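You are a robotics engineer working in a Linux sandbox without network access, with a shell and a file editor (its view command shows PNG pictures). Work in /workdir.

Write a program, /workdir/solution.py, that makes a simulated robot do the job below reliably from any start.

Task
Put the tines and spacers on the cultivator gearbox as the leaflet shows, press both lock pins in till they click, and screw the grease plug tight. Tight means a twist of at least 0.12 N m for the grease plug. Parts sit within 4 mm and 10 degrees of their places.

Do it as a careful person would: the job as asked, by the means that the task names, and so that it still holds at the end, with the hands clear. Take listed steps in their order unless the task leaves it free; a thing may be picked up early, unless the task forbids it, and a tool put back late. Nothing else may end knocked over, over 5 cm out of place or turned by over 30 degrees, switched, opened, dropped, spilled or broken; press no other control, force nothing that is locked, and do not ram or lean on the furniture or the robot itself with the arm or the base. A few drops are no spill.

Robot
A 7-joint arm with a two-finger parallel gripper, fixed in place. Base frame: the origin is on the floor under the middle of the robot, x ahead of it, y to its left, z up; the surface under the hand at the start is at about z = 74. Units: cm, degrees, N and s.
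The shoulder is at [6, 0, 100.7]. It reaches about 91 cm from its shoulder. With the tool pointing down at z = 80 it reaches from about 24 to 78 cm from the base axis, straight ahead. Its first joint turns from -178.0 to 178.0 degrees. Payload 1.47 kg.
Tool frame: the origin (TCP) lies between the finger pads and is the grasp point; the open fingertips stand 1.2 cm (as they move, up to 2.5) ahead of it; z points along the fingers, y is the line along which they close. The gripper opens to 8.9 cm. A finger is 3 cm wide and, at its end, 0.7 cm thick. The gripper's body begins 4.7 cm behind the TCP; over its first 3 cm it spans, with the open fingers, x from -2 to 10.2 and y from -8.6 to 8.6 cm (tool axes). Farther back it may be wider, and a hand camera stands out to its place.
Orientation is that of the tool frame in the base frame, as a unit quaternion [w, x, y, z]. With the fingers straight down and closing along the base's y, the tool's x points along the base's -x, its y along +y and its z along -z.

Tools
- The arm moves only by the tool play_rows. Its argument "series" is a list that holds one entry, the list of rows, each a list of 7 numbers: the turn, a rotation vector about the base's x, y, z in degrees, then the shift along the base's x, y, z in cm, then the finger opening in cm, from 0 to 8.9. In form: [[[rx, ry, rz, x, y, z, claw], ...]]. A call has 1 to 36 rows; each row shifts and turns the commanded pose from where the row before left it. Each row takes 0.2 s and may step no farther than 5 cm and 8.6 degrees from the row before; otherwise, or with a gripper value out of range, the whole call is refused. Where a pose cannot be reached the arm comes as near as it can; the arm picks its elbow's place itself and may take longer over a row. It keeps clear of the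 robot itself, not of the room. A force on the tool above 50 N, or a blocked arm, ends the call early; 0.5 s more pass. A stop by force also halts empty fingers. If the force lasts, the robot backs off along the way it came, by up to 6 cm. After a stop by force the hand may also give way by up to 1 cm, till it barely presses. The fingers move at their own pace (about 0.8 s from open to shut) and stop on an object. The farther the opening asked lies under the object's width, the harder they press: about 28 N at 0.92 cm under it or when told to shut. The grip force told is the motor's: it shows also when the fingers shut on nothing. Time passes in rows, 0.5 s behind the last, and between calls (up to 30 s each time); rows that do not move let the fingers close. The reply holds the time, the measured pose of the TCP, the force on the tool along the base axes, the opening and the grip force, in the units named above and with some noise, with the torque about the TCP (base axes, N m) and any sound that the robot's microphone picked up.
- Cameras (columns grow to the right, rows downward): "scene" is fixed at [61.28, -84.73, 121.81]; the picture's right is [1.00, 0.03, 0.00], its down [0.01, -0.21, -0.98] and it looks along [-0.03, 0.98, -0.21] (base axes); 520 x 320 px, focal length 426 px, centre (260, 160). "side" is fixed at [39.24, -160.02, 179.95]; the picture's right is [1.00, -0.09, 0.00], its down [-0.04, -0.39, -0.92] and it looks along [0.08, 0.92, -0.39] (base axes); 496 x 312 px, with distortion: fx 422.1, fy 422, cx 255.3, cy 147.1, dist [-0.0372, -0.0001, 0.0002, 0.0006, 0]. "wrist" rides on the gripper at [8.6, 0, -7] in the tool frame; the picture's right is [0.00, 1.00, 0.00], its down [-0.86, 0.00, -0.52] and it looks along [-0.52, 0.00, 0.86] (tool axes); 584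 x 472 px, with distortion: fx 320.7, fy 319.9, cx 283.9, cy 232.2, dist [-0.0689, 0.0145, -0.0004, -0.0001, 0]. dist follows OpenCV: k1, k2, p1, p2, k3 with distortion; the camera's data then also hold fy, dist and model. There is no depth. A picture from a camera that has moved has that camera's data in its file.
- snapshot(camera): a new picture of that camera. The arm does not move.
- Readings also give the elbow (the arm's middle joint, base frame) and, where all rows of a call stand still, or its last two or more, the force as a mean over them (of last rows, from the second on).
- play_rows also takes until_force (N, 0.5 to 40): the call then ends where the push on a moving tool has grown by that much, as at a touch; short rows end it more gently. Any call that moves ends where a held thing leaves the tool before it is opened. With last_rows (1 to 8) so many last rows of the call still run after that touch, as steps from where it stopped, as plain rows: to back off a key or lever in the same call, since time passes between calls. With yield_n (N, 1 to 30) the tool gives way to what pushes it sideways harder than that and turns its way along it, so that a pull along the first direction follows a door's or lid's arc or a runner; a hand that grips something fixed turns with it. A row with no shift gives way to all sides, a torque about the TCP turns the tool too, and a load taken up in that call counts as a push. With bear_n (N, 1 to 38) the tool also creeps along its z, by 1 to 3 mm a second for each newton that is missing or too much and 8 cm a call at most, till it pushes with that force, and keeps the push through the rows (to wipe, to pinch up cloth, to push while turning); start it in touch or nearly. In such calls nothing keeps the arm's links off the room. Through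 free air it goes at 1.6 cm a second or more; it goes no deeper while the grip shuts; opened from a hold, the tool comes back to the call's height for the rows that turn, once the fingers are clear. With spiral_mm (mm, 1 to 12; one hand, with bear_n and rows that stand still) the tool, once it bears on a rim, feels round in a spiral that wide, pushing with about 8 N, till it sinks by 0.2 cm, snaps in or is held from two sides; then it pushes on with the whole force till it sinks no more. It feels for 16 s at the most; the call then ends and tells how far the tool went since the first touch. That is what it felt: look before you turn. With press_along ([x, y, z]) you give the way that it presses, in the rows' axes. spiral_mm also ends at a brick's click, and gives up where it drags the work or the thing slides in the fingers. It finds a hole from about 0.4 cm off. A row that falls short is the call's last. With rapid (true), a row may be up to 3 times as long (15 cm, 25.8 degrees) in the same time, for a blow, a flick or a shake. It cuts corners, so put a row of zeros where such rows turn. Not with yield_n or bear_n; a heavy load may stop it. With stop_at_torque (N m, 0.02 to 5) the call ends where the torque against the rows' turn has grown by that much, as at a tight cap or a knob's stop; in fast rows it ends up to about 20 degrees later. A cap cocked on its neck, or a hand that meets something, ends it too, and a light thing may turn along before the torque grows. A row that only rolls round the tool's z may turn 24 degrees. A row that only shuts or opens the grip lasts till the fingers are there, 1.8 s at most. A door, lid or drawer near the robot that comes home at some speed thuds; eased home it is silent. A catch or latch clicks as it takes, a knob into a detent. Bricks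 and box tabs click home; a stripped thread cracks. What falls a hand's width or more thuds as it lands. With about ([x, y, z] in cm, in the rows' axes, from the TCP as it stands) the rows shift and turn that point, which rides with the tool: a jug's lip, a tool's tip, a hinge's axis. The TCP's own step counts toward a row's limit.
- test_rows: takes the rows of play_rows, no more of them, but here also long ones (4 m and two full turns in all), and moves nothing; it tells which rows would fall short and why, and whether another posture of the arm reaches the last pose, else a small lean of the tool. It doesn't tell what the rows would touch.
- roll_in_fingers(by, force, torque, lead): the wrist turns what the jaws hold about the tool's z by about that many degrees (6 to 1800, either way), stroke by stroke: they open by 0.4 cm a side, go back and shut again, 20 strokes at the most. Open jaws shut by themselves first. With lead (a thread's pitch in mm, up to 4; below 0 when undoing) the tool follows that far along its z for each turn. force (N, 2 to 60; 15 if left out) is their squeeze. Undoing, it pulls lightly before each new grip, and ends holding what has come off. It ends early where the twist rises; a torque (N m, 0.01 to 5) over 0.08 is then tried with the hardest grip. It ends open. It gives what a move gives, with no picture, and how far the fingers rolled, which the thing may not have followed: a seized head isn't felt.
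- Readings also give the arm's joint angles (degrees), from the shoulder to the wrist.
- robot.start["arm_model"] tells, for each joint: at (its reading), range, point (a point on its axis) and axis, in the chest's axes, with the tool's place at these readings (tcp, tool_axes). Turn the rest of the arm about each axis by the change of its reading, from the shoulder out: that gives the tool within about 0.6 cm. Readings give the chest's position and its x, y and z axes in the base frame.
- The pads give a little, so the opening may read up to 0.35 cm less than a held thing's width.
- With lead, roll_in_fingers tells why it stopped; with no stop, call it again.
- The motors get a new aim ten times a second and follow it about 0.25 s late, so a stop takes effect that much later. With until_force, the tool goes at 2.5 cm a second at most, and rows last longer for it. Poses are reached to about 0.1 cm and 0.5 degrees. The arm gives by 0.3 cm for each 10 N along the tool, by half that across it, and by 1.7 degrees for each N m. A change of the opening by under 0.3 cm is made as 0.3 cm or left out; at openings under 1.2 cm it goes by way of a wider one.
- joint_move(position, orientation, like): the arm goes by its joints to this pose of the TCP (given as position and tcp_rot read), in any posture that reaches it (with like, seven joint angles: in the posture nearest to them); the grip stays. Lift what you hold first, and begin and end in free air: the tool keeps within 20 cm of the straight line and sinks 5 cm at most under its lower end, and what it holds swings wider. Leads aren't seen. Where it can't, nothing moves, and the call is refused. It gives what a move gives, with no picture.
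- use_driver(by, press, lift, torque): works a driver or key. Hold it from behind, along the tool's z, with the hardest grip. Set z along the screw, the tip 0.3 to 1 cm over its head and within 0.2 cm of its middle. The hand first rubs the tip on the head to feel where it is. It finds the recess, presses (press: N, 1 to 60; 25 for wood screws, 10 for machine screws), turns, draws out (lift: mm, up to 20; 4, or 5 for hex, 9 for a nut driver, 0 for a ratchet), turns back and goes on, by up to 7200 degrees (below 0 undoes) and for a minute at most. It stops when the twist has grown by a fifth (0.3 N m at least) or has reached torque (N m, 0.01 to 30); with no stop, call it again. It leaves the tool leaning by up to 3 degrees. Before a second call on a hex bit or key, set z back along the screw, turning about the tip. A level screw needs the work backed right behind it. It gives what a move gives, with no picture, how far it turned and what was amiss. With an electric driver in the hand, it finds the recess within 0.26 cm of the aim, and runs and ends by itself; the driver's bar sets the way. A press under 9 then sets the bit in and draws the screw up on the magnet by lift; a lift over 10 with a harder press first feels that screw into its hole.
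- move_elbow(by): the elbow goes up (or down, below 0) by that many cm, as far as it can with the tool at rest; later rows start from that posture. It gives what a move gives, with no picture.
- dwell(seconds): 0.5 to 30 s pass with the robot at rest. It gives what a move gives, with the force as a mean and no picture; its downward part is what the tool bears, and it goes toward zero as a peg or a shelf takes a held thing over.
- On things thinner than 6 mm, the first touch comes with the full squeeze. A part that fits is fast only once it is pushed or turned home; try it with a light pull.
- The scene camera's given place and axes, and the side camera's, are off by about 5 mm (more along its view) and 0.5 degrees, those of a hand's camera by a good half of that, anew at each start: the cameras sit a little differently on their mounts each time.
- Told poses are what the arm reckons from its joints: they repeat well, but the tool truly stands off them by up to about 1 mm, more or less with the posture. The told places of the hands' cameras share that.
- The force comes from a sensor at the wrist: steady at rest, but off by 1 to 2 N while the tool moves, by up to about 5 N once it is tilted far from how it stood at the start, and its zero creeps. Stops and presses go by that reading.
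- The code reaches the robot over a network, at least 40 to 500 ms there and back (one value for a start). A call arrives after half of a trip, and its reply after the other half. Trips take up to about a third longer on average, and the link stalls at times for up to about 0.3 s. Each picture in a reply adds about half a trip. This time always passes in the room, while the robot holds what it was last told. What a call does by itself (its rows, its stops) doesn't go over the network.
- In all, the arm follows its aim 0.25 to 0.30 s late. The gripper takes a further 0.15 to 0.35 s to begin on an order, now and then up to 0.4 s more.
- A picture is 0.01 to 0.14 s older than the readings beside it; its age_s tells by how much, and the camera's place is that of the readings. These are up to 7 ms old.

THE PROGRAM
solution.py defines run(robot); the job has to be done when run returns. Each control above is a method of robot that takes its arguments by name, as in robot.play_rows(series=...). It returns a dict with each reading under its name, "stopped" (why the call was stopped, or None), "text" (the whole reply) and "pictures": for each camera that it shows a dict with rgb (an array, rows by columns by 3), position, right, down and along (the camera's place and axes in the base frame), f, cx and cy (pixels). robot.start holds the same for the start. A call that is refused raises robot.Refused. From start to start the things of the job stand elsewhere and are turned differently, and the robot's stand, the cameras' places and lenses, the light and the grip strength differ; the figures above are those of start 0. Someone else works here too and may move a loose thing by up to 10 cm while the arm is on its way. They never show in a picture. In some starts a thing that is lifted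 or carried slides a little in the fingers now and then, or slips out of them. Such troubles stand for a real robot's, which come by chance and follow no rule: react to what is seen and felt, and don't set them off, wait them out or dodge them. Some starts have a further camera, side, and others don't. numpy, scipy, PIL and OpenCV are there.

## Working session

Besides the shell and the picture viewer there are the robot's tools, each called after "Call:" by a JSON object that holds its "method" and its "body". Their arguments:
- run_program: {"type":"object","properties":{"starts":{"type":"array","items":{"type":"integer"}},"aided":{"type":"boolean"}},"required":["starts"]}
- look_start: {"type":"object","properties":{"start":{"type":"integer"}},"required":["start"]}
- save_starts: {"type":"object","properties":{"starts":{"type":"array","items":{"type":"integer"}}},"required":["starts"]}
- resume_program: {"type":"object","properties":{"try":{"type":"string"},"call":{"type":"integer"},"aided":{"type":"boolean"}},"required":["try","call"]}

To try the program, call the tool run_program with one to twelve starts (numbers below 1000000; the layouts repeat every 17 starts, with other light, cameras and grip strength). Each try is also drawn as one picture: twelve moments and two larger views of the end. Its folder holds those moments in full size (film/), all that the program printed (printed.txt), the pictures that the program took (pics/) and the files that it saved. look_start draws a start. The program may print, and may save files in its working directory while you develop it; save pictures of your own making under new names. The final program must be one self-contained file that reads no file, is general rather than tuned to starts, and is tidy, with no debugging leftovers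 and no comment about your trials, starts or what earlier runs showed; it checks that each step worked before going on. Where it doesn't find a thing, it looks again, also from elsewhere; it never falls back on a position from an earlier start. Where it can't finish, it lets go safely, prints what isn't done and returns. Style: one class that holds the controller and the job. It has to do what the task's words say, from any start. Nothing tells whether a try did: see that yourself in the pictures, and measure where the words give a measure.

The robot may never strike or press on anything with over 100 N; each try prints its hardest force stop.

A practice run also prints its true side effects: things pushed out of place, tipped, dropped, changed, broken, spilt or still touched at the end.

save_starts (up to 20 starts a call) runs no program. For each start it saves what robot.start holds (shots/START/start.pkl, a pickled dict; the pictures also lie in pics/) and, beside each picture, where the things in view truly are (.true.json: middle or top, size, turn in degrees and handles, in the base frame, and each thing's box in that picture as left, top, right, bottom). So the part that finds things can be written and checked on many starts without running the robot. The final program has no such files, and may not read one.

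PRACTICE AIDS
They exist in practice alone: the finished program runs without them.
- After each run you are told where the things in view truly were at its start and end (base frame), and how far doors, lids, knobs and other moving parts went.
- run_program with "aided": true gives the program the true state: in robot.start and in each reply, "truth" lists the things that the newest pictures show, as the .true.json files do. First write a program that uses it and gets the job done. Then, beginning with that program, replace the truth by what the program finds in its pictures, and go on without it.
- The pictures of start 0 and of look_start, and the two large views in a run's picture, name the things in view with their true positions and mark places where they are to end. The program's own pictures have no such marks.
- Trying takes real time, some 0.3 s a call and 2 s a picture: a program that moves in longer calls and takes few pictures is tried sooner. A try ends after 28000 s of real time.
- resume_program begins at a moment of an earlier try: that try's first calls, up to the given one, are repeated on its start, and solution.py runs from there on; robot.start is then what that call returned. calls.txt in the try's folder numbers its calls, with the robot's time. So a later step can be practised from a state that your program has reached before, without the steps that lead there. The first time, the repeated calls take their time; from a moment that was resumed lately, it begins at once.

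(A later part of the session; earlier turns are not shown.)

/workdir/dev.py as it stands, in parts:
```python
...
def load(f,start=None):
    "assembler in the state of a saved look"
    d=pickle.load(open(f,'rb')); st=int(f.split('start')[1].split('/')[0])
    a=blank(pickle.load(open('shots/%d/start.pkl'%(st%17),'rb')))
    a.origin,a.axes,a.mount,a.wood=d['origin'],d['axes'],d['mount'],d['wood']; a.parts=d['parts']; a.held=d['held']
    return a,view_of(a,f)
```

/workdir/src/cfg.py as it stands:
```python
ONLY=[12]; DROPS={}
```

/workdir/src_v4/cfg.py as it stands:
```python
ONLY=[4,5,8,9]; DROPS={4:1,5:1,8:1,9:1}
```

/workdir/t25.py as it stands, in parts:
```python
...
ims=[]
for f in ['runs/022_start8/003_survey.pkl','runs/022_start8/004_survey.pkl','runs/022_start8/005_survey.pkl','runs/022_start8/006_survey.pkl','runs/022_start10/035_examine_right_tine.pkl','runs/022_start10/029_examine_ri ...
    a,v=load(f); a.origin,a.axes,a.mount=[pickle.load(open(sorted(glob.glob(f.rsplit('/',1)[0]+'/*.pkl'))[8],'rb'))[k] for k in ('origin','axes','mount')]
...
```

```bash
cd /workdir && cut -c1-200 runs/030_start7/log.txt; grep -E 'STOP|TROUBLE|CHANGED|examined|let go|plan' runs/030_start24/log.txt | cut -c1-200
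```

```text
    sightings 15 [44.13 51.22 74.99] -44.901832312601925
  24  mount [-0.16  0.01  0.05 -0.25 -0.33 -0.12] c [12.43 -7.77 25.05] l22 h-2 w 8.89 j [ 23 116 -16  43 101]
    right lock pin [ 0.88 11.5   0.63] [-0.31  0.95  0.  ]
    left lock pin [ -8.41 -17.04   0.63] [ 0.97 -0.25  0.  ]
    grease plug [  3.21 -13.1    1.55] [ 0.  0. -1.]
    plan right lock pin False 2.4/3.8 w1.3 o3.9 sl60 sw53 [-13.2  -15.     0.66]
  59 right lock pin #7 located [-0. -0.  0.] err mm[-1  0  0] tilt 90/90 c [ 2.9  10.77  6.6 ] l30 h-19 w 3.85 j [21 52 12 58 99]
  70 right lock pin #8 held err mm[0 2 0] tilt 90/90 c [-13.26 -14.99   3.62] l30 h53 w 2.31 j [34 94  3 68 54]
  74 right lock pin let go c [-13.25 -15.01   0.7 ] l30 h53 w 2.31 j [34 94  1 65 54]
  77 right lock pin #9 located [-0.1 -0.3  0. ] err mm[-1 -1  0] tilt 90/90 c [-11.88 -13.31   6.59] l30 h53 w 3.28 j [34 90  2 70 54]
    plan right lock pin True 0.8/3.6 w1.3 o2.9 sl60 sw0 [15.55  0.   14.05]
    plan right lock pin True 0.8/3.6 w1.3 o2.9 sl60 sw0 [15.55  0.   14.05]
  83 right lock pin #10 located [-0.   0.1  0. ] err mm[-1 -1  0] tilt 90/90 c [-11.18 -15.41   6.61] l30 h-2 w 2.89 j [ 36 124  30  32  80]
  95 right lock pin #11 held err mm[ 1  0 -1] tilt 180/1 c [15.51  0.05 15.55] l60 h150 w 1.27 j [  62  100   23   44 -101]
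  99 right lock pin let go c [15.56  0.07 13.98] l60 h150 w 1.27 j [  61  100   23   43 -102]
 104  joint_move c [20.72 -2.93 25.95] l60 h150 w 0.0 j [ 67  97  24  55 -95]
 122  heard snap c [16.26  0.05 16.02] l1 h0 w 0.0 j [ 1 75  0 69 84]
    plan right lock pin False 2.5/3.8 w1.3 o3.9 sl60 sw53 [-13.2  -15.     0.66]
  75 right lock pin let go c [-13.24 -15.07   0.68] l30 h53 w 2.28 j [37 94 -2 65 56]
    plan right lock pin True 0.6/3.5 w1.3 o2.9 sl60 sw0 [15.55  0.   14.05]
    plan right lock pin True 0.6/3.5 w1.3 o2.9 sl60 sw0 [15.55  0.   14.05]
 101 right lock pin let go c [15.53  0.03 14.36] l60 h150 w 1.29 j [ 69 101   6  41 -92]
```

```bash
cd /workdir && echo "ONLY=[]; DROPS={}" > src/cfg.py && ./mk.sh src/stub.py src/cfg.py && rm -rf src_v5 && cp -r src src_v5
```

```text
(no output)
```

Call:
{"method": "run_program", "body": {"starts": [7,10,12,13,35,38,42], "aided": true}}

```text
start 7: the program ran to its end; ended at 2622 s after 841 calls; force stops 0; side effects: none; picture: runs/031_start7/film.png
truly, at the start (base frame, cm): dust cap middle [22.0, 55.2, 77.3], turned -135.0 degrees; short spacer middle [17.7, 59.4, 76.3], turned -135.0 degrees; star tine middle [26.5, 72.4, 82.7], turned 45.0 degrees; long spacer middle [13.0, 64.2, 76.3], turned -135.0 degrees; star tine middle [20.1, 78.8, 82.7], turned 45.0 degrees; end collar middle [8.3, 68.8, 76.7], turned -135.0 degrees; dust cap middle [48.1, 29.0, 77.3], turned -135.0 degrees; short spacer middle [52.4, 24.8, 76.3], turned -135.0 degrees; star tine middle [65.4, 33.5, 82.7], turned 45.0 degrees; long spacer middle [57.1, 20.1, 76.3], turned -135.0 degrees; star tine middle [71.7, 27.2, 82.7], turned 45.0 degrees; end collar middle [61.8, 15.4, 76.7], turned -135.0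 degrees; lock pin middle [26.7, 44.3, 75.6], turned 29.0 degrees; lock pin middle [53.4, 59.7, 75.6], turned -27.0 degrees; grease plug middle [37.2, 39.7, 76.1], turned 114.0 degrees
truly, at the end (base frame, cm): dust cap middle [41.6, 53.8, 85.9], turned 45.0 degrees; star tine middle [39.2, 56.2, 85.9], turned -136.0 degrees; long spacer middle [37.3, 58.1, 85.9], turned 45.0 degrees; star tine middle [26.6, 72.5, 82.7], turned -135.0 degrees; end collar middle [5.5, 70.1, 75.5], turned -96.0 degrees; dust cap middle [46.7, 48.7, 85.9], turned 45.0 degrees; short spacer middle [47.7, 47.7, 85.9], turned 45.0 degrees; star tine middle [49.2, 46.4, 85.9], turned -136.0 degrees; long spacer middle [51.1, 44.5, 85.9], turned 45.0 degrees; star tine middle [53.0, 42.5, 85.9], turned -143.0 degrees; end collar middle [61.8, 15.4, 76.7], turned -135.0 degrees; lock pin middle [32.5, 43.0, 76.1], turned 38.0 degrees; lock pin middle [23.3, 50.3, 75.7], turned 61.0 degrees; grease plug middle [37.2, 39.7, 76.1], turned 114.0 degrees; cultivator gearbox middle [45.2, 52.3, 83.6], turned -45.0 degrees
left lock pin: it slipped out of the fingers
right tine: it slipped out of the fingers
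right tine: the right tine is nowhere to be seen
right tine: the right tine is nowhere to be seen
left tine: it slipped out of the fingers
left tine: it slipped out of the fingers
left tine: the left tine is nowhere to be seen
left tine: the left tine is nowhere to be seen
left tine: the left tine is nowhere to be seen
left tine: the left tine is nowhere to be seen
left tine: the left tine is nowhere to be seen
Stopped: no success with the left tine
Not done: left tine, right end collar, left end collar, right lock pin, left lock pin, grease plug

start 10: the program ran to its end; ended at 1331 s after 571 calls; force stops 0; side effects: none; picture: runs/031_start10/film.png
truly, at the start (base frame, cm): dust cap middle [11.4, 44.6, 77.3], turned -135.0 degrees; short spacer middle [7.1, 48.8, 76.3], turned -135.0 degrees; star tine middle [15.9, 61.8, 82.7], turned 45.0 degrees; long spacer middle [2.4, 53.6, 76.3], turned -135.0 degrees; star tine middle [9.5, 68.2, 82.7], turned 45.0 degrees; end collar middle [-2.3, 58.2, 76.7], turned -135.0 degrees; dust cap middle [37.5, 18.4, 77.3], turned -135.0 degrees; short spacer middle [41.8, 14.2, 76.3], turned -135.0 degrees; star tine middle [54.8, 22.9, 82.7], turned 45.0 degrees; long spacer middle [46.5, 9.4, 76.3], turned -135.0 degrees; star tine middle [61.1, 16.6, 82.7], turned 45.0 degrees; end collar middle [51.2, 4.8, 76.7], turned -135.0 degrees; lock pin middle [27.3, 25.2, 75.6], turned 5.0 degrees; grease plug middle [27.3, 32.4, 76.1], turned -98.0 degrees; cultivator gearbox middle [34.7, 41.7, 83.6], turned -45.0 degrees; tine kit board middle [32.2, 39.2, 78.3], turned -45.0 degrees
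truly, at the end (base frame, cm): dust cap middle [31.1, 43.2, 85.9], turned -135.0 degrees; short spacer middle [30.1, 44.2, 85.9], turned -135.0 degrees; star tine middle [28.6, 45.6, 85.9], turned 45.0 degrees; long spacer middle [26.7, 47.5, 85.9], turned -135.0 degrees; star tine middle [24.8, 49.4, 85.9], turned 45.0 degrees; end collar middle [23.6, 50.7, 85.9], turned -135.0 degrees; dust cap middle [36.1, 38.1, 85.9], turned 45.0 degrees; short spacer middle [37.2, 37.2, 85.9], turned -135.0 degrees; star tine middle [38.6, 35.7, 85.9], turned -135.0 degrees; long spacer middle [40.5, 33.8, 85.9], turned 45.0 degrees; star tine middle [42.4, 31.9, 85.9], turned -135.0 degrees; end collar middle [43.6, 30.7, 85.9], turned -135.0 degrees; lock pin middle [22.6, 51.7, 86.5], turned 155.0 degrees; lock pin middle [44.6, 29.7, 86.5], turned -57.0 degrees; grease plug middle [33.6, 40.7, 91.7], turned -44.0 degrees; cultivator gearbox middle [34.7, 41.7, 83.6], turned -45.0 degrees
right lock pin: the fingers met something on the way down
right lock pin: the fingers met something on the way down
right lock pin: the fingers met something on the way down
right lock pin: the fingers met something on the way down
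right lock pin: the fingers met something on the way down
All parts are on, both pins clicked and the plug is tight.

start 12: the program ran to its end; ended at 871 s after 380 calls; force stops 0; side effects: none; picture: runs/031_start12/film.png
truly, at the start (base frame, cm): dust cap middle [32.6, 44.6, 77.3], turned -135.0 degrees; short spacer middle [28.3, 48.8, 76.3], turned -135.0 degrees; star tine middle [37.1, 61.8, 82.7], turned 45.0 degrees; star tine middle [30.7, 68.2, 82.7], turned 45.0 degrees; dust cap middle [58.7, 18.4, 77.3], turned -135.0 degrees; short spacer middle [63.0, 14.2, 76.3], turned -135.0 degrees; star tine middle [76.0, 22.9, 82.7], turned 45.0 degrees; long spacer middle [67.7, 9.4, 76.3], turned -135.0 degrees; star tine middle [82.3, 16.6, 82.7], turned 45.0 degrees; end collar middle [72.4, 4.8, 76.7], turned -135.0 degrees; lock pin middle [43.5, 38.8, 75.6], turned 97.0 degrees; lock pin middle [56.1, 24.7, 75.6], turned 5.0 degrees; grease plug middle [49.3, 30.0, 76.2], turned 63.0 degrees
truly, at the end (base frame, cm): dust cap middle [52.2, 43.2, 85.9], turned -136.0 degrees; short spacer middle [51.2, 44.2, 85.9], turned -136.0 degrees; star tine middle [49.8, 45.6, 85.9], turned 44.0 degrees; long spacer middle [47.9, 47.6, 85.9], turned -136.0 degrees; star tine middle [46.0, 49.5, 85.9], turned -136.0 degrees; end collar middle [44.8, 50.7, 85.9], turned 44.0 degrees; dust cap middle [57.2, 38.1, 85.9], turned -136.0 degrees; short spacer middle [58.2, 37.1, 85.9], turned -136.0 degrees; star tine middle [59.6, 35.6, 85.9], turned 44.0 degrees; long spacer middle [61.5, 33.7, 85.9], turned 44.0 degrees; star tine middle [63.3, 31.7, 85.9], turned 44.0 degrees; end collar middle [64.5, 30.5, 85.9], turned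 44.0 degrees; lock pin middle [43.8, 51.7, 86.5], turned 154.0 degrees; lock pin middle [65.5, 29.5, 86.5], turned -80.0 degrees; grease plug middle [54.7, 40.6, 91.7], turned 125.0 degrees; cultivator gearbox middle [55.8, 41.7, 83.6], turned -46.0 degrees
All parts are on, both pins clicked and the plug is tight.

start 13: the program ran to its end; ended at 758 s after 326 calls; force stops 1, the hardest at 67 N; side effects: none; picture: runs/031_start13/film.png
truly, at the start (base frame, cm): dust cap middle [18.4, 58.7, 77.3], turned -135.0 degrees; short spacer middle [14.2, 63.0, 76.3], turned -135.0 degrees; star tine middle [22.9, 76.0, 82.7], turned 45.0 degrees; long spacer middle [9.4, 67.7, 76.3], turned -135.0 degrees; star tine middle [16.5, 82.3, 82.7], turned 45.0 degrees; end collar middle [4.8, 72.4, 76.7], turned -135.0 degrees; dust cap middle [44.6, 32.6, 77.3], turned -135.0 degrees; short spacer middle [48.8, 28.3, 76.3], turned -135.0 degrees; star tine middle [61.8, 37.1, 82.7], turned 45.0 degrees; long spacer middle [53.6, 23.6, 76.3], turned -135.0 degrees; star tine middle [68.2, 30.7, 82.7], turned 45.0 degrees; end collar middle [58.2, 18.9, 76.7], turned -135.0 degrees; lock pin middle [17.3, 51.5, 75.0], turned -170.0 degrees; lock pin middle [32.9, 40.3, 75.6], turned 50.0 degrees; grease plug middle [30.0, 42.3, 76.1], turned -32.0 degrees; cultivator gearbox middle [41.7, 55.9, 83.6], turned -45.0 degrees
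truly, at the end (base frame, cm): dust cap middle [38.1, 57.4, 85.9], turned 45.0 degrees; short spacer middle [37.1, 58.3, 85.9], turned 45.0 degrees; star tine middle [35.7, 59.7, 85.9], turned 45.0 degrees; long spacer middle [33.8, 61.7, 85.9], turned 45.0 degrees; star tine middle [31.8, 63.6, 85.9], turned 45.0 degrees; end collar middle [30.7, 64.8, 85.9], turned 45.0 degrees; dust cap middle [43.2, 52.3, 85.9], turned -135.0 degrees; short spacer middle [44.2, 51.3, 85.9], turned -135.0 degrees; star tine middle [45.6, 49.9, 85.9], turned -135.0 degrees; long spacer middle [47.5, 48.0, 85.9], turned 45.0 degrees; star tine middle [49.4, 46.1, 85.9], turned -135.0 degrees; end collar middle [50.6, 44.9, 85.9], turned -135.0 degrees; lock pin middle [29.7, 65.8, 86.5], turned -101.0 degrees; lock pin middle [51.6, 43.9, 86.5], turned -75.0 degrees; grease plug middle [40.6, 54.8, 91.7], turned 61.0 degrees; cultivator gearbox middle [41.7, 55.9, 83.6], turned -45.0 degrees
All parts are on, both pins clicked and the plug is tight.

start 35: the program ran to its end; ended at 810 s after 370 calls; force stops 0; side effects: none; picture: runs/031_start35/film.png
truly, at the start (base frame, cm): dust cap middle [22.0, 55.2, 77.3], turned -135.0 degrees; short spacer middle [17.7, 59.4, 76.3], turned -135.0 degrees; star tine middle [26.4, 72.4, 82.7], turned 45.0 degrees; long spacer middle [13.0, 64.2, 76.3], turned -135.0 degrees; star tine middle [20.1, 78.8, 82.7], turned 45.0 degrees; end collar middle [8.3, 68.9, 76.7], turned -135.0 degrees; dust cap middle [48.1, 29.1, 77.3], turned -135.0 degrees; short spacer middle [52.4, 24.8, 76.3], turned -135.0 degrees; star tine middle [65.4, 33.6, 82.7], turned 45.0 degrees; long spacer middle [57.1, 20.1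, 76.3], turned -135.0 degrees; star tine middle [71.7, 27.2, 82.7], turned 45.0 degrees; end collar middle [61.8, 15.4, 76.7], turned -135.0 degrees; lock pin middle [25.5, 46.6, 75.6], turned -15.0 degrees; lock pin middle [37.1, 43.7, 75.6], turned 9.0 degrees; grease plug middle [39.9, 31.5, 76.1], turned -133.0 degrees
truly, at the end (base frame, cm): dust cap middle [41.6, 53.8, 85.9], turned 45.0 degrees; short spacer middle [40.6, 54.8, 85.9], turned 45.0 degrees; star tine middle [39.3, 56.3, 85.9], turned -135.0 degrees; long spacer middle [37.3, 58.1, 85.9], turned 45.0 degrees; star tine middle [35.4, 60.1, 85.9], turned 45.0 degrees; end collar middle [34.2, 61.3, 85.9], turned 45.0 degrees; dust cap middle [46.8, 48.8, 85.9], turned -135.0 degrees; short spacer middle [47.7, 47.8, 85.9], turned -135.0 degrees; star tine middle [49.2, 46.4, 85.9], turned -135.0 degrees; long spacer middle [51.0, 44.4, 85.9], turned 45.0 degrees; star tine middle [53.0, 42.6, 85.9], turned -135.0 degrees; end collar middle [54.2, 41.4, 85.9], turned -135.0 degrees; lock pin middle [33.2, 62.3, 86.5], turned 152.0 degrees; lock pin middle [55.2, 40.3, 86.5], turned -75.0 degrees; grease plug middle [44.2, 51.3, 91.7], turned -69.0 degrees; cultivator gearbox middle [45.3, 52.4, 83.6], turned -45.0 degrees
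All parts are on, both pins clicked and the plug is tight.

start 38: the program ran to its end; ended at 839 s after 358 calls; force stops 0; side effects: none; picture: runs/031_start38/film.png
truly, at the start (base frame, cm): dust cap middle [25.5, 44.6, 77.3], turned -135.0 degrees; star tine middle [30.0, 61.8, 82.7], turned 45.0 degrees; star tine middle [23.6, 68.2, 82.7], turned 45.0 degrees; dust cap middle [51.7, 18.5, 77.3], turned -135.0 degrees; short spacer middle [55.9, 14.2, 76.3], turned -135.0 degrees; star tine middle [68.9, 23.0, 82.7], turned 45.0 degrees; long spacer middle [60.6, 9.5, 76.3], turned -135.0 degrees; star tine middle [75.3, 16.6, 82.7], turned 45.0 degrees; end collar middle [65.3, 4.8, 76.7], turned -135.0 degrees; lock pin middle [35.4, 39.2, 75.6], turned -29.0 degrees; lock pin middle [47.7, 26.5, 75.6], turned 79.0 degrees; grease plug middle [38.0, 25.6, 76.1], turned 78.0 degrees; cultivator gearbox middle [48.8, 41.7, 83.6], turned -45.0 degrees; tine kit board middle [46.3, 39.3, 78.3], turned -45.0 degrees
truly, at the end (base frame, cm): dust cap middle [45.2, 43.2, 85.9], turned -135.0 degrees; short spacer middle [44.2, 44.2, 85.9], turned -135.0 degrees; star tine middle [42.8, 45.7, 85.9], turned -135.0 degrees; long spacer middle [40.9, 47.6, 85.9], turned -135.0 degrees; star tine middle [39.0, 49.5, 85.9], turned -135.0 degrees; end collar middle [37.7, 50.7, 85.9], turned 45.0 degrees; dust cap middle [50.2, 38.1, 85.9], turned 45.0 degrees; short spacer middle [51.3, 37.2, 85.9], turned -135.0 degrees; star tine middle [52.7, 35.8, 85.9], turned -135.0 degrees; long spacer middle [54.6, 33.8, 85.9], turned 45.0 degrees; star tine middle [56.5, 31.9, 85.9], turned -135.0 degrees; end collar middle [57.7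, 30.7, 85.9], turned 45.0 degrees; lock pin middle [36.7, 51.7, 86.5], turned 154.0 degrees; lock pin middle [58.7, 29.7, 86.5], turned -65.0 degrees; grease plug middle [47.7, 40.7, 91.7], turned 160.0 degrees; cultivator gearbox middle [48.8, 41.8, 83.6], turned -45.0 degrees
All parts are on, both pins clicked and the plug is tight.

start 42: the program ran to its end; ended at 1060 s after 449 calls; force stops 0; side effects: none; picture: runs/031_start42/film.png
truly, at the start (base frame, cm): dust cap middle [11.3, 51.7, 77.3], turned -135.0 degrees; short spacer middle [7.1, 55.9, 76.3], turned -135.0 degrees; star tine middle [15.8, 68.9, 82.7], turned 45.0 degrees; long spacer middle [2.4, 60.6, 76.3], turned -135.0 degrees; star tine middle [9.5, 75.3, 82.7], turned 45.0 degrees; end collar middle [-2.3, 65.3, 76.7], turned -135.0 degrees; dust cap middle [37.5, 25.5, 77.3], turned -135.0 degrees; short spacer middle [41.8, 21.3, 76.3], turned -135.0 degrees; star tine middle [54.7, 30.0, 82.7], turned 45.0 degrees; long spacer middle [46.5, 16.5, 76.3], turned -135.0 degrees; star tine middle [61.1, 23.7, 82.7], turned 45.0 degrees; end collar middle [51.2, 11.9, 76.7], turned -135.0 degrees; lock pin middle [12.8, 41.9, 75.0], turned -99.0 degrees; lock pin middle [32.8, 34.2, 75.6], turned 97.0 degrees; grease plug middle [21.9, 36.2, 76.1], turned 144.0 degrees
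truly, at the end (base frame, cm): dust cap middle [31.0, 50.3, 85.9], turned -135.0 degrees; short spacer middle [30.0, 51.3, 85.9], turned -135.0 degrees; star tine middle [28.6, 52.7, 85.9], turned 45.0 degrees; long spacer middle [26.7, 54.6, 85.9], turned -135.0 degrees; star tine middle [24.8, 56.5, 85.9], turned 45.0 degrees; end collar middle [23.6, 57.7, 85.9], turned 45.0 degrees; dust cap middle [36.1, 45.2, 85.9], turned -135.0 degrees; short spacer middle [37.1, 44.2, 85.9], turned -135.0 degrees; star tine middle [38.5, 42.8, 85.9], turned -135.0 degrees; long spacer middle [40.4, 40.9, 85.9], turned 45.0 degrees; star tine middle [42.3, 39.0, 85.9], turned -135.0 degrees; end collar middle [43.6, 37.8, 85.9], turned -135.0 degrees; lock pin middle [44.6, 36.8, 86.5], turned -45.0 degrees; grease plug middle [33.6, 47.8, 91.7], turned 66.0 degrees; cultivator gearbox middle [34.6, 48.8, 83.6], turned -45.0 degrees; tine kit board middle [32.2, 46.3, 78.3], turned -45.0 degrees
left tine: it has slid in the fingers
All parts are on, both pins clicked and the plug is tight.
```

```bash
cd /workdir; grep -E 'STOP|TROUBLE|CHANGED|examined|board checked|search|plan' runs/031_start7/log.txt | cut -c1-210 | sed 's/  */ /g'
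```

```text
 plan right lock pin False 2.4/3.8 w1.3 o3.9 sl60 sw53 [-13.2 -15. 0.66]
 plan right lock pin True 1.3/4.1 w1.3 o2.9 sl60 sw0 [15.55 0. 14.05]
 plan left lock pin False 1.6/2.5 w1.3 o2.9 sl90 sw0 [ 13.2 -15. 0.66]
 89 left lock pin search c [ -6.88 -17.43 6.67] l0 h-14 w 2.83 j [ 16 124 -7 41 129]
 99 left lock pin #12 examined [ -8.4 -17.05 0.63] no c [ -7.12 -17.1 9.93] l0 h0 w 8.89 j [ 20 122 -6 46 114]
 117 left lock pin #15 examined [ -3.02 -13.47 0.63] (array([ -3.09, -13.45, 0.77]), array([ 0.93, -0.37, 0. ])) err mm[ 1 -1 2] tilt 90/90 c [ -4.45 -13.49 10.01] l0 h180 w 8.89 j [ 41 115 -19 49 -61]
 plan left lock pin False 1.2/2.2 w1.3 o2.9 sl105 sw0 [ -5.4 -14.69 0.66]
 133 STOP stopped in row 6: the held thing left the tool; the commanded pose is now the measured one F[-0.5 0.1 0. ] c [ -4.71 -14.01 6.15] l11 h-169 w 0.29 j [ 46 117 -14 44 -80]
 133 left lock pin TROUBLE it slipped out of the fingers c [ -4.71 -14.01 6.15] l11 h-169 w 0.29 j [ 46 117 -14 44 -80]
 157 board checked [0. 0. 0.] c [11.91 -7.95 24.99] l22 h-2 w 8.84 j [ 7 116 -15 43 101]
 157 left lock pin search c [11.91 -7.95 24.99] l22 h-2 w 8.84 j [ 7 116 -15 43 101]
 174 left lock pin #24 examined [ -3.52 -14.05 0.63] (array([ -3.39, -14. , 0.99]), array([ 0.98, -0.03, 0.22])) err mm[1 0 1] tilt 78/104 c [ -4.84 -13.99 9.96] l0 h180 w 8.84 j [ 25 116 -10 48 -67]
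 plan left lock pin True 1.2/2.4 w1.3 o2.9 sl45 sw0 [-15.55 0. 14.05]
 plan grease plug True 0.6/0.7 w2.5 o4.1 sl0 sw0 [ 0. 0. 17.55]
 206 STOP None F[-0.1 0.2 0.1] c [ 8.8 0.12 11.04] l0 h-180 w 4.55 j [ 16 81 -11 63 -84]
 244 STOP None F[-0.3 0.1 -0.2] c [-8.71 0.12 10.93] l10 h-0 w 4.55 j [ -4 87 -2 49 109]
 334 right tine #35 held err mm[ 0 -1 4] tilt 90/90 CHANGED [-0.09 0.03 0.31] [0. 1. 0.] err mm[ 1 -2 1] tilt 90/90 c [18.69 -0.06 10.67] l10 h90 w 0.29 j [ -3 91 4 50 -12]
 465 STOP stopped in row 4: the held thing left the tool; the commanded pose is now the measured one F[-0.6 0.6 -0.4]thud c [29.56 1.57 21.09] l10 h90 w 0.0 j [ -4 71 6 64 -21]
 465 right tine TROUBLE it slipped out of the fingers c [29.56 1.57 21.09] l10 h90 w 0.0 j [ -4 71 6 64 -21]
 486 board checked [0. 0. 0.] c [11.97 -7.82 24.96] l22 h-2 w 8.89 j [ 29 116 -16 44 102]
 486 right tine search c [11.97 -7.82 24.96] l22 h-2 w 8.89 j [ 29 116 -16 44 102]
 661 right tine #59 examined [39.93 10.98 1.25] no c [32.3 3.25 16.9 ] l15 h-135 w 8.89 j [ 4 73 -11 55 -147]
 679 right tine TROUBLE the right tine is nowhere to be seen c [-32.03 -14.01 24.99] l31 h90 w 8.89 j [ -4 98 -30 46 63]
 699 board checked [0. 0. 0.] c [12.01 -7.86 25.04] l22 h-1 w 8.89 j [ -7 116 -14 43 100]
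 699 right tine search c [12.01 -7.86 25.04] l22 h-1 w 8.89 j [ -7 116 -14 43 100]
 862 right tine TROUBLE the right tine is nowhere to be seen c [-31.96 -13.98 24.99] l31 h90 w 8.89 j [ 29 97 -42 50 70]
 884 board checked [0. 0. 0.] c [12.05 -7.85 25.05] l22 h-1 w 8.89 j [ 28 116 -16 43 101]
 884 right tine search c [12.05 -7.85 25.05] l22 h-1 w 8.89 j [ 28 116 -16 43 101]
 907 right tine #85 examined [31.03 7.3 1.25] (array([30.86, 6.53, 5.36]), array([-0.69, -0.14, -0.72])) err mm[0 0 2] tilt 136/44 c [30.78 7.24 20.41] l21 h90 w 8.89 j [ 21 67 -10 53 -14]
 plan left tine True 1.9/5.0 w0.3 o1.9 sl90 sw0 [-12.4 0. 11. ]
1006 STOP stopped in row 6: the held thing left the tool; the commanded pose is now the measured one F[-1.6 0.9 -1.6]thud c [-36.45 -1.67 35.09] l41 h-90 w 0.0 j [ 37 51 -60 68 -119]
1006 left tine TROUBLE it slipped out of the fingers c [-36.45 -1.67 35.09] l41 h-90 w 0.0 j [ 37 51 -60 68 -119]
1030 board checked [0. 0. 0.] c [12.09 -7.71 25.04] l22 h-1 w 8.89 j [ 43 116 -17 43 102]
1030 left tine search c [12.09 -7.71 25.04] l22 h-1 w 8.89 j [ 43 116 -17 43 102]
1054 left tine #98 examined [-37.9 -7.67 1.21] (array([-37.91, -7.62, 1.21]), array([ 0.01, -0. , -1. ])) err mm[0 0 0] tilt 180/180 c [-37.88 -14.22 19.22] l0 h-90 w 8.89 j [ 35 49 -27 85 -126]
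 plan left tine False 3.2/8.5 w2.9 o4.5 sl45 sw0 [-26.9 -0.9 7.37]
1130 left tine #103 examined [-26.9 -0.9 7.37] (array([-26.98, -0.83, 7.36]), array([-0.01, 0.96, -0.29])) err mm[0 0 1] tilt 107/107 c [-26.86 -0.86 26.51] l20 h90 w 8.89 j [-15 60 -1 64 32]
 plan left tine False 4.6/7.0 w2.9 o4.5 sl45 sw0 [-26.9 -0.9 7.36]
1192 left tine #108 examined [-26.9 -0.9 7.36] (array([-26.89, -0.81, 7.45]), array([ 0. , 0.96, -0.27])) err mm[ 0 -1 1] tilt 106/106 c [-26.89 -0.97 26.43] l20 h90 w 8.89 j [-12 61 -3 64 33]
 plan left tine False 1.6/4.3 w0.3 o1.9 sl62 sw0 [-27.5 2.4 7.8]
1268 left tine #113 examined [-27.5 2.4 7.8] (array([-27.46, 2.4 , 7.84]), array([ 1., -0., -0.])) err mm[ 0 -1 1] tilt 90/90 c [-16.49 2.35 23.35] l15 h0 w 8.89 j [ -4 40 18 85 105]
 plan left tine True 0.9/1.6 w0.3 o1.9 sl90 sw0 [-12.4 0. 11. ]
1298 STOP stopped in row 4: the held thing left the tool; the commanded pose is now the measured one F[-0.3 0.7 -1. ] c [-27.45 2.5 16.13] l19 h90 w 0.0 j [-3 57 -9 57 36]
1298 left tine TROUBLE it slipped out of the fingers c [-27.45 2.5 16.13] l19 h90 w 0.0 j [-3 57 -9 57 36]
1320 board checked [0. 0. 0.] c [12.01 -7.7 25. ] l22 h-1 w 8.89 j [ 3 116 -15 43 100]
1320 left tine search c [12.01 -7.7 25. ] l22 h-1 w 8.89 j [ 3 116 -15 43 100]
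1471 left tine #127 examined [-31.45 4.49 1.25] no c [-31.51 -6.42 16.84] l15 h-90 w 8.89 j [ 38 71 -41 64 -123]
1510 left tine #129 examined [-33.29 4.18 1.25] no c [-33.44 -6.55 16.8 ] l15 h-90 w 8.89 j [ 37 66 -40 66 -122]
1533 left tine #131 examined [-39.07 9.14 1.24] no c [-39.06 -10.53 25.19] l15 h-90 w 8.89 j [ 34 47 -38 81 -124]
1550 left tine TROUBLE the left tine is nowhere to be seen c [ 31.92 -13.97 25. ] l31 h90 w 8.89 j [ 11 126 27 33 -48]
1573 board checked [0. 0. 0.] c [12.13 -7.83 24.98] l22 h-1 w 8.89 j [ 7 117 -15 43 100]
1573 left tine search c [12.13 -7.83 24.98] l22 h-1 w 8.89 j [ 7 117 -15 43 100]
1728 left tine #146 examined [-31.45 4.46 1.25] no c [-31.38 -6.43 16.87] l15 h-90 w 8.89 j [ 39 71 -42 64 -123]
1768 left tine #148 examined [-33.34 4.18 1.25] no c [-33.43 -6.81 16.86] l15 h-90 w 8.89 j [ 38 67 -42 65 -122]
1792 left tine #150 examined [-38.82 9.04 1.24] no c [-31.07 1.3 16.87] l15 h-45 w 8.89 j [ 9 46 -5 64 168]
1812 left tine TROUBLE the left tine is nowhere to be seen c [ 31.99 -14.07 24.97] l31 h90 w 8.89 j [ 21 126 29 33 -49]
1833 board checked [0. 0. 0.] c [12.13 -7.74 25.04] l22 h-1 w 8.89 j [ 12 117 -15 43 100]
1833 left tine search c [12.13 -7.74 25.04] l22 h-1 w 8.89 j [ 12 117 -15 43 100]
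2012 left tine #166 examined [-33.3 4.2 1.25] no c [-33.24 -6.86 16.93] l15 h-90 w 8.89 j [ 24 68 -30 62 -127]
2029 left tine #167 examined [-34.88 2.58 1.24] no c [-27.45 -5.05 16.95] l15 h-45 w 8.89 j [-25 81 23 52 154]
2051 left tine #169 examined [-39.01 9.11 1.24] no c [-39.08 -10.46 25.24] l15 h-90 w 8.89 j [ 1 47 -12 76 -132]
2068 left tine TROUBLE the left tine is nowhere to be seen c [ 31.97 -14.02 25.02] l31 h90 w 8.89 j [-34 127 22 31 -44]
2087 board checked [0. 0. 0.] c [11.97 -7.87 24.97] l22 h-1 w 8.89 j [ 18 117 -15 42 101]
2087 left tine search c [11.97 -7.87 24.97] l22 h-1 w 8.89 j [ 18 117 -15 42 101]
2244 left tine #184 examined [-31.4 4.43 1.25] no c [-31.41 -6.42 16.83] l15 h-90 w 8.89 j [ 27 72 -32 60 -127]
2286 left tine #186 examined [-33.27 4.19 1.25] no c [-33.43 -6.62 16.85] l15 h-90 w 8.89 j [ 26 67 -32 63 -126]
2308 left tine #188 examined [-39.25 9.12 1.24] no c [-39.21 -10.44 25.24] l15 h-90 w 8.89 j [ 25 46 -30 79 -126]
2325 left tine TROUBLE the left tine is nowhere to be seen c [ 31.96 -14.01 25.01] l31 h90 w 8.89 j [ 0 126 27 33 -48]
2345 board checked [0. 0. 0.] c [12.07 -7.8 25.04] l22 h-2 w 8.89 j [ 13 117 -15 43 101]
2345 left tine search c [12.07 -7.8 25.04] l22 h-2 w 8.89 j [ 13 117 -15 43 101]
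2511 left tine #202 examined [-29.01 2.44 5.65] no c [-29.01 2.28 24.77] l20 h135 w 8.89 j [ 8 46 -1 65 -16]
2542 left tine #204 examined [-31.47 4.45 1.25] no c [-31.5 -6.46 16.86] l15 h-90 w 8.89 j [ 25 72 -30 60 -127]
2581 left tine #206 examined [-33.33 4.12 1.25] no c [-33.44 -6.69 16.85] l15 h-90 w 8.89 j [ 24 67 -30 62 -126]
2604 left tine #208 examined [-40.36 9.11 1.21] no c [-40.41 -10.56 25.14] l15 h-90 w 8.89 j [ 23 39 -30 82 -127]
2621 left tine TROUBLE the left tine is nowhere to be seen c [ 32.04 -14.03 25. ] l31 h90 w 8.89 j [ -5 126 27 32 -48]
```

View /workdir/runs/031_start7/film.png

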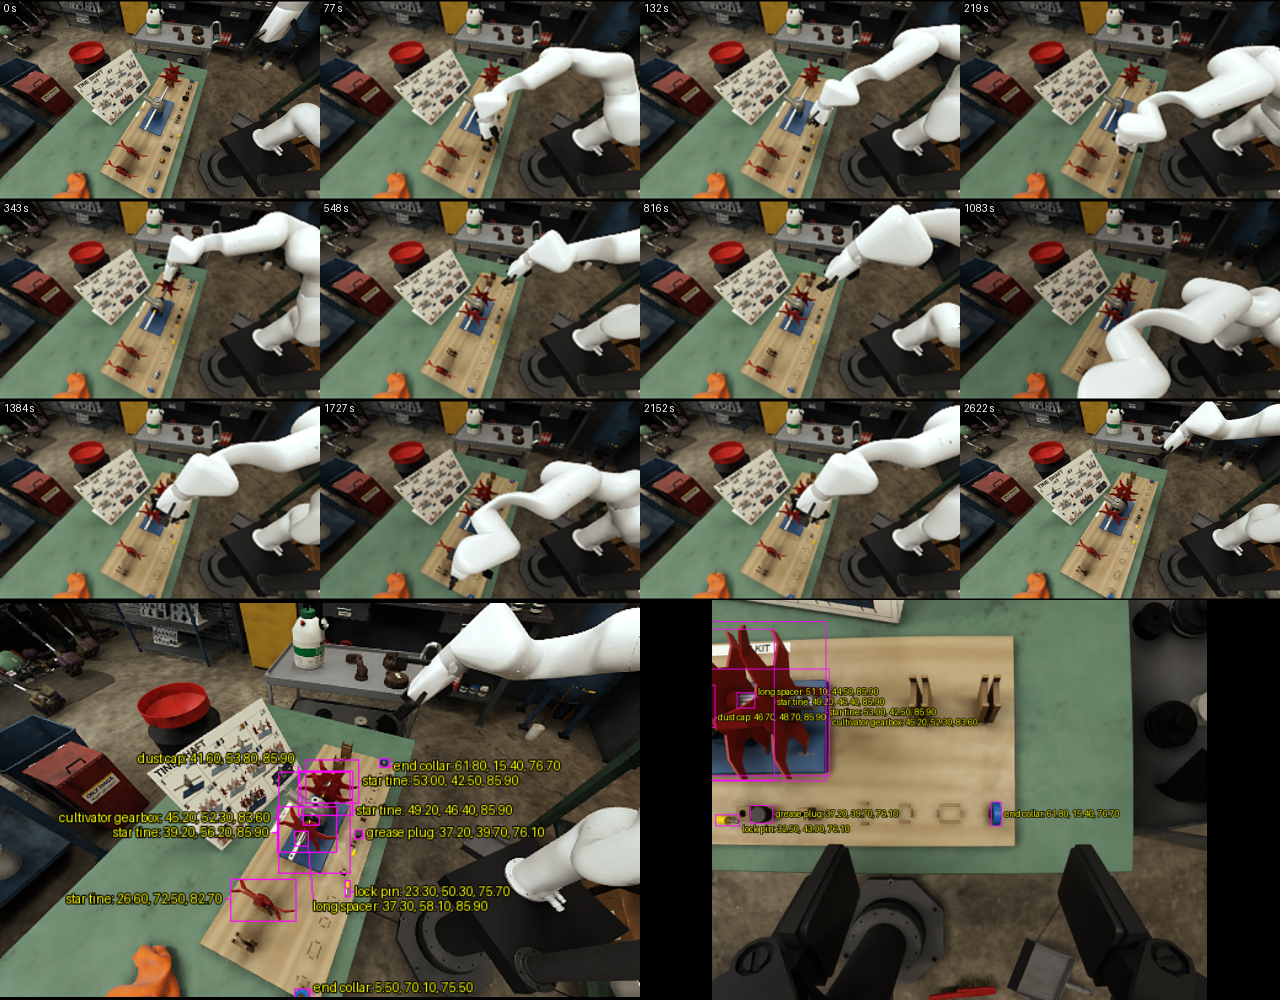

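```bash
cd /workdir && for s in 10 13 42; do echo "== $s"; grep -E 'STOP|TROUBLE|CHANGED|examined|board checked|search|plan' runs/031_start$s/log.txt | grep -v 'STOP None' | cut -c1-230 | sed 's/  */ /g; s/array//g; s/ j \[.*//'; done
```

```text
== 10
 plan right lock pin True 1.4/4.0 w1.3 o2.9 sl60 sw0 [15.55 0. 14.05]
 plan left lock pin False 1.0/2.2 w1.3 o2.9 sl75 sw0 [ 14.8 -15. 0.66]
 plan left lock pin True 0.8/1.8 w1.3 o2.9 sl45 sw0 [-15.55 0. 14.05]
 plan grease plug True 0.4/0.6 w2.5 o4.1 sl0 sw0 [ 0. 0. 17.55]
 plan right lock pin True 1.4/3.9 w1.3 o2.9 sl60 sw0 [15.55 0. 14.05]
 573 right lock pin TROUBLE the fingers met something on the way down c [ 3.27 -12.75 8.1 ] l30 h-40 w 2.84
 601 board checked [0. 0. 0.] c [12.05 -7.74 25.03] l22 h-1 w 8.87
 601 right lock pin search c [12.05 -7.74 25.03] l22 h-1 w 8.87
 620 right lock pin #45 examined [ 5.68 -14.7 0.63] (([ 5.73, -14.69, 0.78]), ([ 0.75, -0.66, -0.02])) err mm[1 0 2] tilt 91/90 c [ 4.79 -15.61 9.97] l0 h-135 w 8.87
 plan right lock pin False 1.7/2.6 w1.3 o2.3 sl75 sw0 [-14.8 -15. 0.66]
 646 right lock pin TROUBLE the fingers met something on the way down c [ 4.77 -13.89 8.21] l13 h-42 w 2.19
 674 board checked [0. 0. 0.] c [12.03 -7.97 24.93] l22 h-2 w 8.87
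 674 right lock pin search c [12.03 -7.97 24.93] l22 h-2 w 8.87
 692 right lock pin #53 examined [ 5.72 -14.71 0.78] (([ 5.7 , -14.63, 0.63]), ([ 0.76, -0.66, 0. ])) err mm[1 1 0] tilt 90/90 c [ 4.62 -15.6 10.11] l0 h-135 w 8.87
 plan right lock pin False 1.8/2.7 w1.3 o2.9 sl75 sw0 [-14.8 -15. 0.66]
 720 right lock pin TROUBLE the fingers met something on the way down c [ 4.04 -13.35 7.96] l15 h-39 w 2.87
 748 board checked [0. 0. 0.] c [12.05 -7.77 25.01] l22 h-1 w 8.84
 748 right lock pin search c [12.05 -7.77 25.01] l22 h-1 w 8.84
 765 right lock pin #61 examined [ 5.68 -14.7 0.63] (([ 5.72, -14.62, 0.63]), ([ 0.75, -0.66, 0. ])) err mm[1 1 0] tilt 90/90 c [ 4.6 -15.59 9.98] l0 h-135 w 8.84
 plan right lock pin False 1.8/2.7 w1.3 o2.3 sl75 sw0 [-14.8 -15. 0.66]
 792 right lock pin TROUBLE the fingers met something on the way down c [ 5.36 -14.44 7.61] l15 h-39 w 2.24
 820 board checked [0. 0. 0.] c [11.96 -8.01 25.04] l23 h-2 w 8.84
 820 right lock pin search c [11.96 -8.01 25.04] l23 h-2 w 8.84
 838 right lock pin #69 examined [ 5.67 -14.7 0.63] (([ 5.71, -14.65, 0.63]), ([ 0.76, -0.65, 0. ])) err mm[1 1 0] tilt 90/90 c [ 4.83 -15.58 10.01] l0 h-135 w 8.84
 plan right lock pin False 2.4/3.3 w1.3 o2.9 sl90 sw0 [-14.8 -15. 0.66]
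 866 right lock pin TROUBLE the fingers met something on the way down c [ 5.65 -14.72 7.34] l0 h-41 w 2.87
 894 board checked [0. 0. 0.] c [12.05 -7.74 25.05] l22 h-1 w 8.84
 894 right lock pin search c [12.05 -7.74 25.05] l22 h-1 w 8.84
 912 right lock pin #77 examined [ 5.67 -14.67 0.63] (([ 5.72, -14.65, 0.63]), ([ 0.76, -0.65, 0. ])) err mm[1 1 0] tilt 90/90 c [ 4.88 -15.59 9.99] l0 h-135 w 8.84
 plan right lock pin False 2.1/3.8 w0.5 o2.1 sl75 sw0 [ 4.31 -13.6 0.66]
 plan right lock pin True 0.9/3.4 w1.3 o2.9 sl60 sw0 [15.55 0. 14.05]
 plan left lock pin True 0.8/1.8 w1.3 o2.9 sl45 sw0 [-15.55 0. 14.05]
 plan grease plug True 0.4/0.6 w2.5 o4.1 sl0 sw0 [ 0. 0. 17.55]
1075 grease plug search c [ 1.4 -10.31 7.6 ] l0 h-120 w 4.05
1086 grease plug #87 examined [ 1.41 -10.31 1.55] no c [ -2.96 -10.35 16.03] l0 h-180 w 8.87
1110 grease plug #90 examined [ 7.93 -11.72 1.34] (([ 7.94, -11.72, 1.44]), ([ 0.34, 0.57, -0.75])) err mm[0 1 1] tilt 138/43 c [ 6.49 -13.08 10.53] l20 h45 w 8.87
 plan grease plug False 4.6/5.2 w2.5 o3.8 sl35 sw47 [-14. -15. 1.58]
1159 grease plug search c [-17.82 -14.38 6.65] l35 h170 w 3.49
1185 grease plug #95 examined [-14. -15. 1.58] (([-14.03, -14.44, 1.48]), ([ 0.64, -0.17, -0.75])) err mm[0 1 2] tilt 139/43 c [-14.88 -15.66 10.92] l0 h-135 w 8.84
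 plan grease plug True 0.5/0.7 w2.5 o4.1 sl0 sw0 [ 0. 0. 17.55]
1226 STOP stopped in row 29: it sank and bears again, or is held from two sides; the commanded pose is now the measured one F[1.2 1.1 1.2] c [ 0.04 -0.06 17.52] l0 h-171 w 2.45
1326 STOP the twist at the wrist rose to the torque asked for F[0.9 1.1 0.6] c [-0.01 -0.05 19.15] l0 h91 w 3.76
== 13
 plan right lock pin True 1.6/2.8 w1.3 o2.3 sl45 sw0 [15.55 0. 14.05]
 plan left lock pin True 5.5/6.4 w1.3 o1.8 sl35 sw0 [-15.55 0. 14.05]
 plan grease plug True 1.0/1.3 w2.5 o4.1 sl0 sw0 [ 0. 0. 17.55]
 plan left tine True 2.2/5.2 w0.3 o1.9 sl90 sw0 [-7. 0. 11.]
 plan left tine True 1.7/4.7 w0.3 o1.9 sl90 sw0 [-12.4 0. 11. ]
 plan right lock pin True 1.6/2.8 w1.3 o2.3 sl45 sw0 [15.55 0. 14.05]
 plan left lock pin True 5.5/6.4 w1.3 o1.8 sl35 sw0 [-15.55 0. 14.05]
 628 STOP stopped in row 8: the force on the tool passed its limit at 67 N (the readings are from after the stop); the commanded pose is now the measured one F[ 0.2 -1.2 2.4]snap c [-16.34 -0.17 16.06] l9 h180 w 0.0
 plan grease plug True 0.0/0.4 w2.5 o4.1 sl0 sw0 [ 0. 0. 17.55]
 754 STOP the twist at the wrist rose to the torque asked for F[0.1 0.1 0.2] c [-0.01 -0.02 19.17] l1 h87 w 3.75
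== 42
 29 grease plug search c [11.59 -7.71 25.02] l22 h-2 w 8.87
 78 grease plug #9 examined [ -0.12 -16.41 1.55] (([ -0.11, -16.43, 1.55]), ([ 0., 0., -1.])) err mm[-1 0 0] tilt 180/0 c [ 1.11 -16.38 10.87] l0 h0 w 8.87
 plan right lock pin False 3.6/4.4 w1.3 o1.8 sl90 sw0 [ -4.2 -14. 0.66]
 plan right lock pin True 1.7/3.0 w1.3 o2.9 sl45 sw0 [15.55 0. 14.05]
 plan left lock pin False 4.1/5.5 w1.3 o1.8 sl105 sw0 [-14.4 -15.69 0.66]
 plan left lock pin True 0.8/2.0 w1.3 o2.9 sl45 sw0 [-15.55 0. 14.05]
 plan grease plug True 0.4/0.6 w2.5 o4.1 sl0 sw0 [ 0. 0. 17.55]
 plan left tine True 1.7/4.3 w0.3 o1.9 sl90 sw0 [-12.4 0. 11. ]
 552 left tine #38 held err mm[ 1 -1 -2] tilt 90/90 CHANGED [-1.01 0.11 1.35] [ 0. 1. -0.] err mm[-1 15 -6] tilt 90/90 c [-36.59 4.01 14.89] l41 h-90 w 0.27
 552 left tine TROUBLE it has slid in the fingers c [-36.59 4.01 14.89] l41 h-90 w 0.27
 598 left tine #41 examined [-36.5 2.4 7.8] (([-36.47, 0.83, 9.15]), ([ 1. , 0.06, -0. ])) err mm[-2 0 1] tilt 90/90 c [-25.51 2.36 23.47] l15 h-0 w 8.87
 634 board checked [0. 0. 0.] c [12.01 -8.1 25.02] l23 h-2 w 8.87
 plan left tine True 0.5/1.0 w0.3 o1.9 sl90 sw0 [-12.4 0. 11. ]
 plan right lock pin True 1.7/3.0 w1.3 o2.9 sl45 sw0 [15.55 0. 14.05]
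 plan left lock pin True 0.8/2.0 w1.3 o2.9 sl45 sw0 [-15.55 0. 14.05]
 882 STOP stopped in row 30: the force on the tool changed by as much as was asked; the commanded pose now lies on the row's line, as far along as the tool got F[ 0.2 -0.8 4.3] c [-16.65 0.49 17.47] l2 h180 w 0.0
 plan grease plug True 0.3/0.6 w2.5 o4.1 sl0 sw0 [ 0. 0. 17.55]
 953 STOP stopped in row 30: it sank and bears again, or is held from two sides; the commanded pose is now the measured one F[-0.8 0.4 0.7] c [ 0.12 -0. 17.5 ] l0 h10 w 2.45
1056 STOP the twist at the wrist rose to the torque asked for F[-0.5 -0.4 0.1] c [ 0.14 -0.01 19.22] l0 h146 w 3.77
```

```bash
cd /workdir && ls runs/031_start10/*.pkl | sed -n '36,47p;80,84p' | xargs -n1 basename | tr '\n' ' '; cat pk.py; python - <<'E'
import pickle,glob,numpy as np
np.set_printoptions(precision=1,suppress=True)
last=None
for f in sorted(glob.glob('runs/031_start10/*.pkl')):
    if 'start.pkl' in f: continue
    d=pickle.load(open(f,'rb'))
    c=[t[1] for t in d['truth'] if t[0]=='grease plug']
    if c and (last is None or np.linalg.norm(c[0]-last)>0.4): print(f.split('/')[-1],c[0]); last=c[0]
E
```

```text
036_locate_left_end_collar.pkl 037_held_left_end_collar.pkl 038_locate_right_lock_pin.pkl 039_locate_right_lock_pin.pkl 040_survey.pkl 041_survey.pkl 042_survey.pkl 043_survey.pkl 044_examine_right_lock_pin.pkl 045_examine_right_lock_pin.pkl 046_locate_right_lock_pin.pkl 047_locate_right_lock_pin.pkl 080_locate_right_lock_pin.pkl 081_locate_right_lock_pin.pkl 082_held_right_lock_pin.pkl 083_locate_left_lock_pin.pkl 084_held_left_lock_pin.pkl import sys,pickle,cv2,numpy as np
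# pk.py out cols scale files.pkl...
out,cols,sc=sys.argv[1],int(sys.argv[2]),float(sys.argv[3]); ims=[]
for f in sys.argv[4:]:
    d=pickle.load(open(f,'rb')); im=d['pic']['rgb'][::-1,::-1,::-1].copy()
    im=cv2.resize(im,None,fx=sc,fy=sc,interpolation=cv2.INTER_CUBIC if sc>1 else cv2.INTER_AREA)
    cv2.putText(im,f[5:-4],(4,14),0,0.45,(0,255,255),1); ims.append(im)
while len(ims)%cols: ims.append(ims[0]*0)
cv2.imwrite(out,np.vstack([np.hstack(ims[i:i+cols]) for i in range(0,len(ims),cols)]))
001_first.pkl [27.3 32.4  1.1]
002_survey.pkl [  1.9 -10.6   1.1]
003_survey.pkl [  1.  -10.2   1.1]
007_locate_left_lock_pin.pkl [  6.8 -11.9   1.1]
039_locate_right_lock_pin.pkl [  7.  -12.3   1. ]
048_survey.pkl [  7.3 -12.5   1. ]
063_locate_right_lock_pin.pkl [  7.9 -11.9   1. ]
071_locate_right_lock_pin.pkl [  8.1 -11.6   1. ]
092_held_grease_plug.pkl [-13.8 -14.9   4.1]
093_locate_grease_plug.pkl [-13.8 -14.6   1. ]
097_held_grease_plug.pkl [-0.   0.1 18.1]
098_locate_grease_plug.pkl [-0.  -0.1 17.1]
```

```bash
cd /workdir && export OMP_NUM_THREADS=1 && for r in runs/0[2-3]*; do n=$(ls $r | grep -cE '(search|examine).*tine'); [ $n -gt 0 ] && echo -n "$r:$n "; done; echo; ls runs/031_start7 | grep -E 'tine' | sed 's/_right_tine.pkl/R/; s/_left_tine.pkl/L/; s/_search/s/; s/_examine/e/; s/_locate/l/; s/_held/h/' | head -75 | tr '\n' ' '; python pk.py v/a.png 4 0.55 runs/031_start7/{050,051,052,053,084,085,118,119}_*.pkl
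```

```text
runs/021_start0:9 runs/021_start2:13 runs/021_start5:5 runs/022_start10:9 runs/024_start10:2 runs/024_start11:2 runs/024_start12:2 runs/024_start13:2 runs/025_start15:6 runs/025_start16:2 runs/031_start42:2 runs/031_start7:112 
033lR 034hR 035hR 036lL 037hL 038hL 043lR 044hR 045hR 050sR 051sR 052sR 053sR 054sR 055sR 056sR 057sR 058sR 059eR 060sR 061sR 062sR 067sR 068sR 069sR 070sR 071sR 072sR 073sR 074sR 075sR 076sR 077sR 078sR 083sR 084eR 085eR 086lR 087hR 088hR 089lL 090hL 091hL 096sL 097eL 098eL 099lL 100hL 101hL 102eL 103eL 104lL 105hL 106hL 107eL 108eL 109lL 110hL 111hL 112eL 113eL 114lL 115lL 120sL 121sL 122sL 123sL 124sL 125sL 126sL 127eL 128sL 129eL 130sL 131eL 
```

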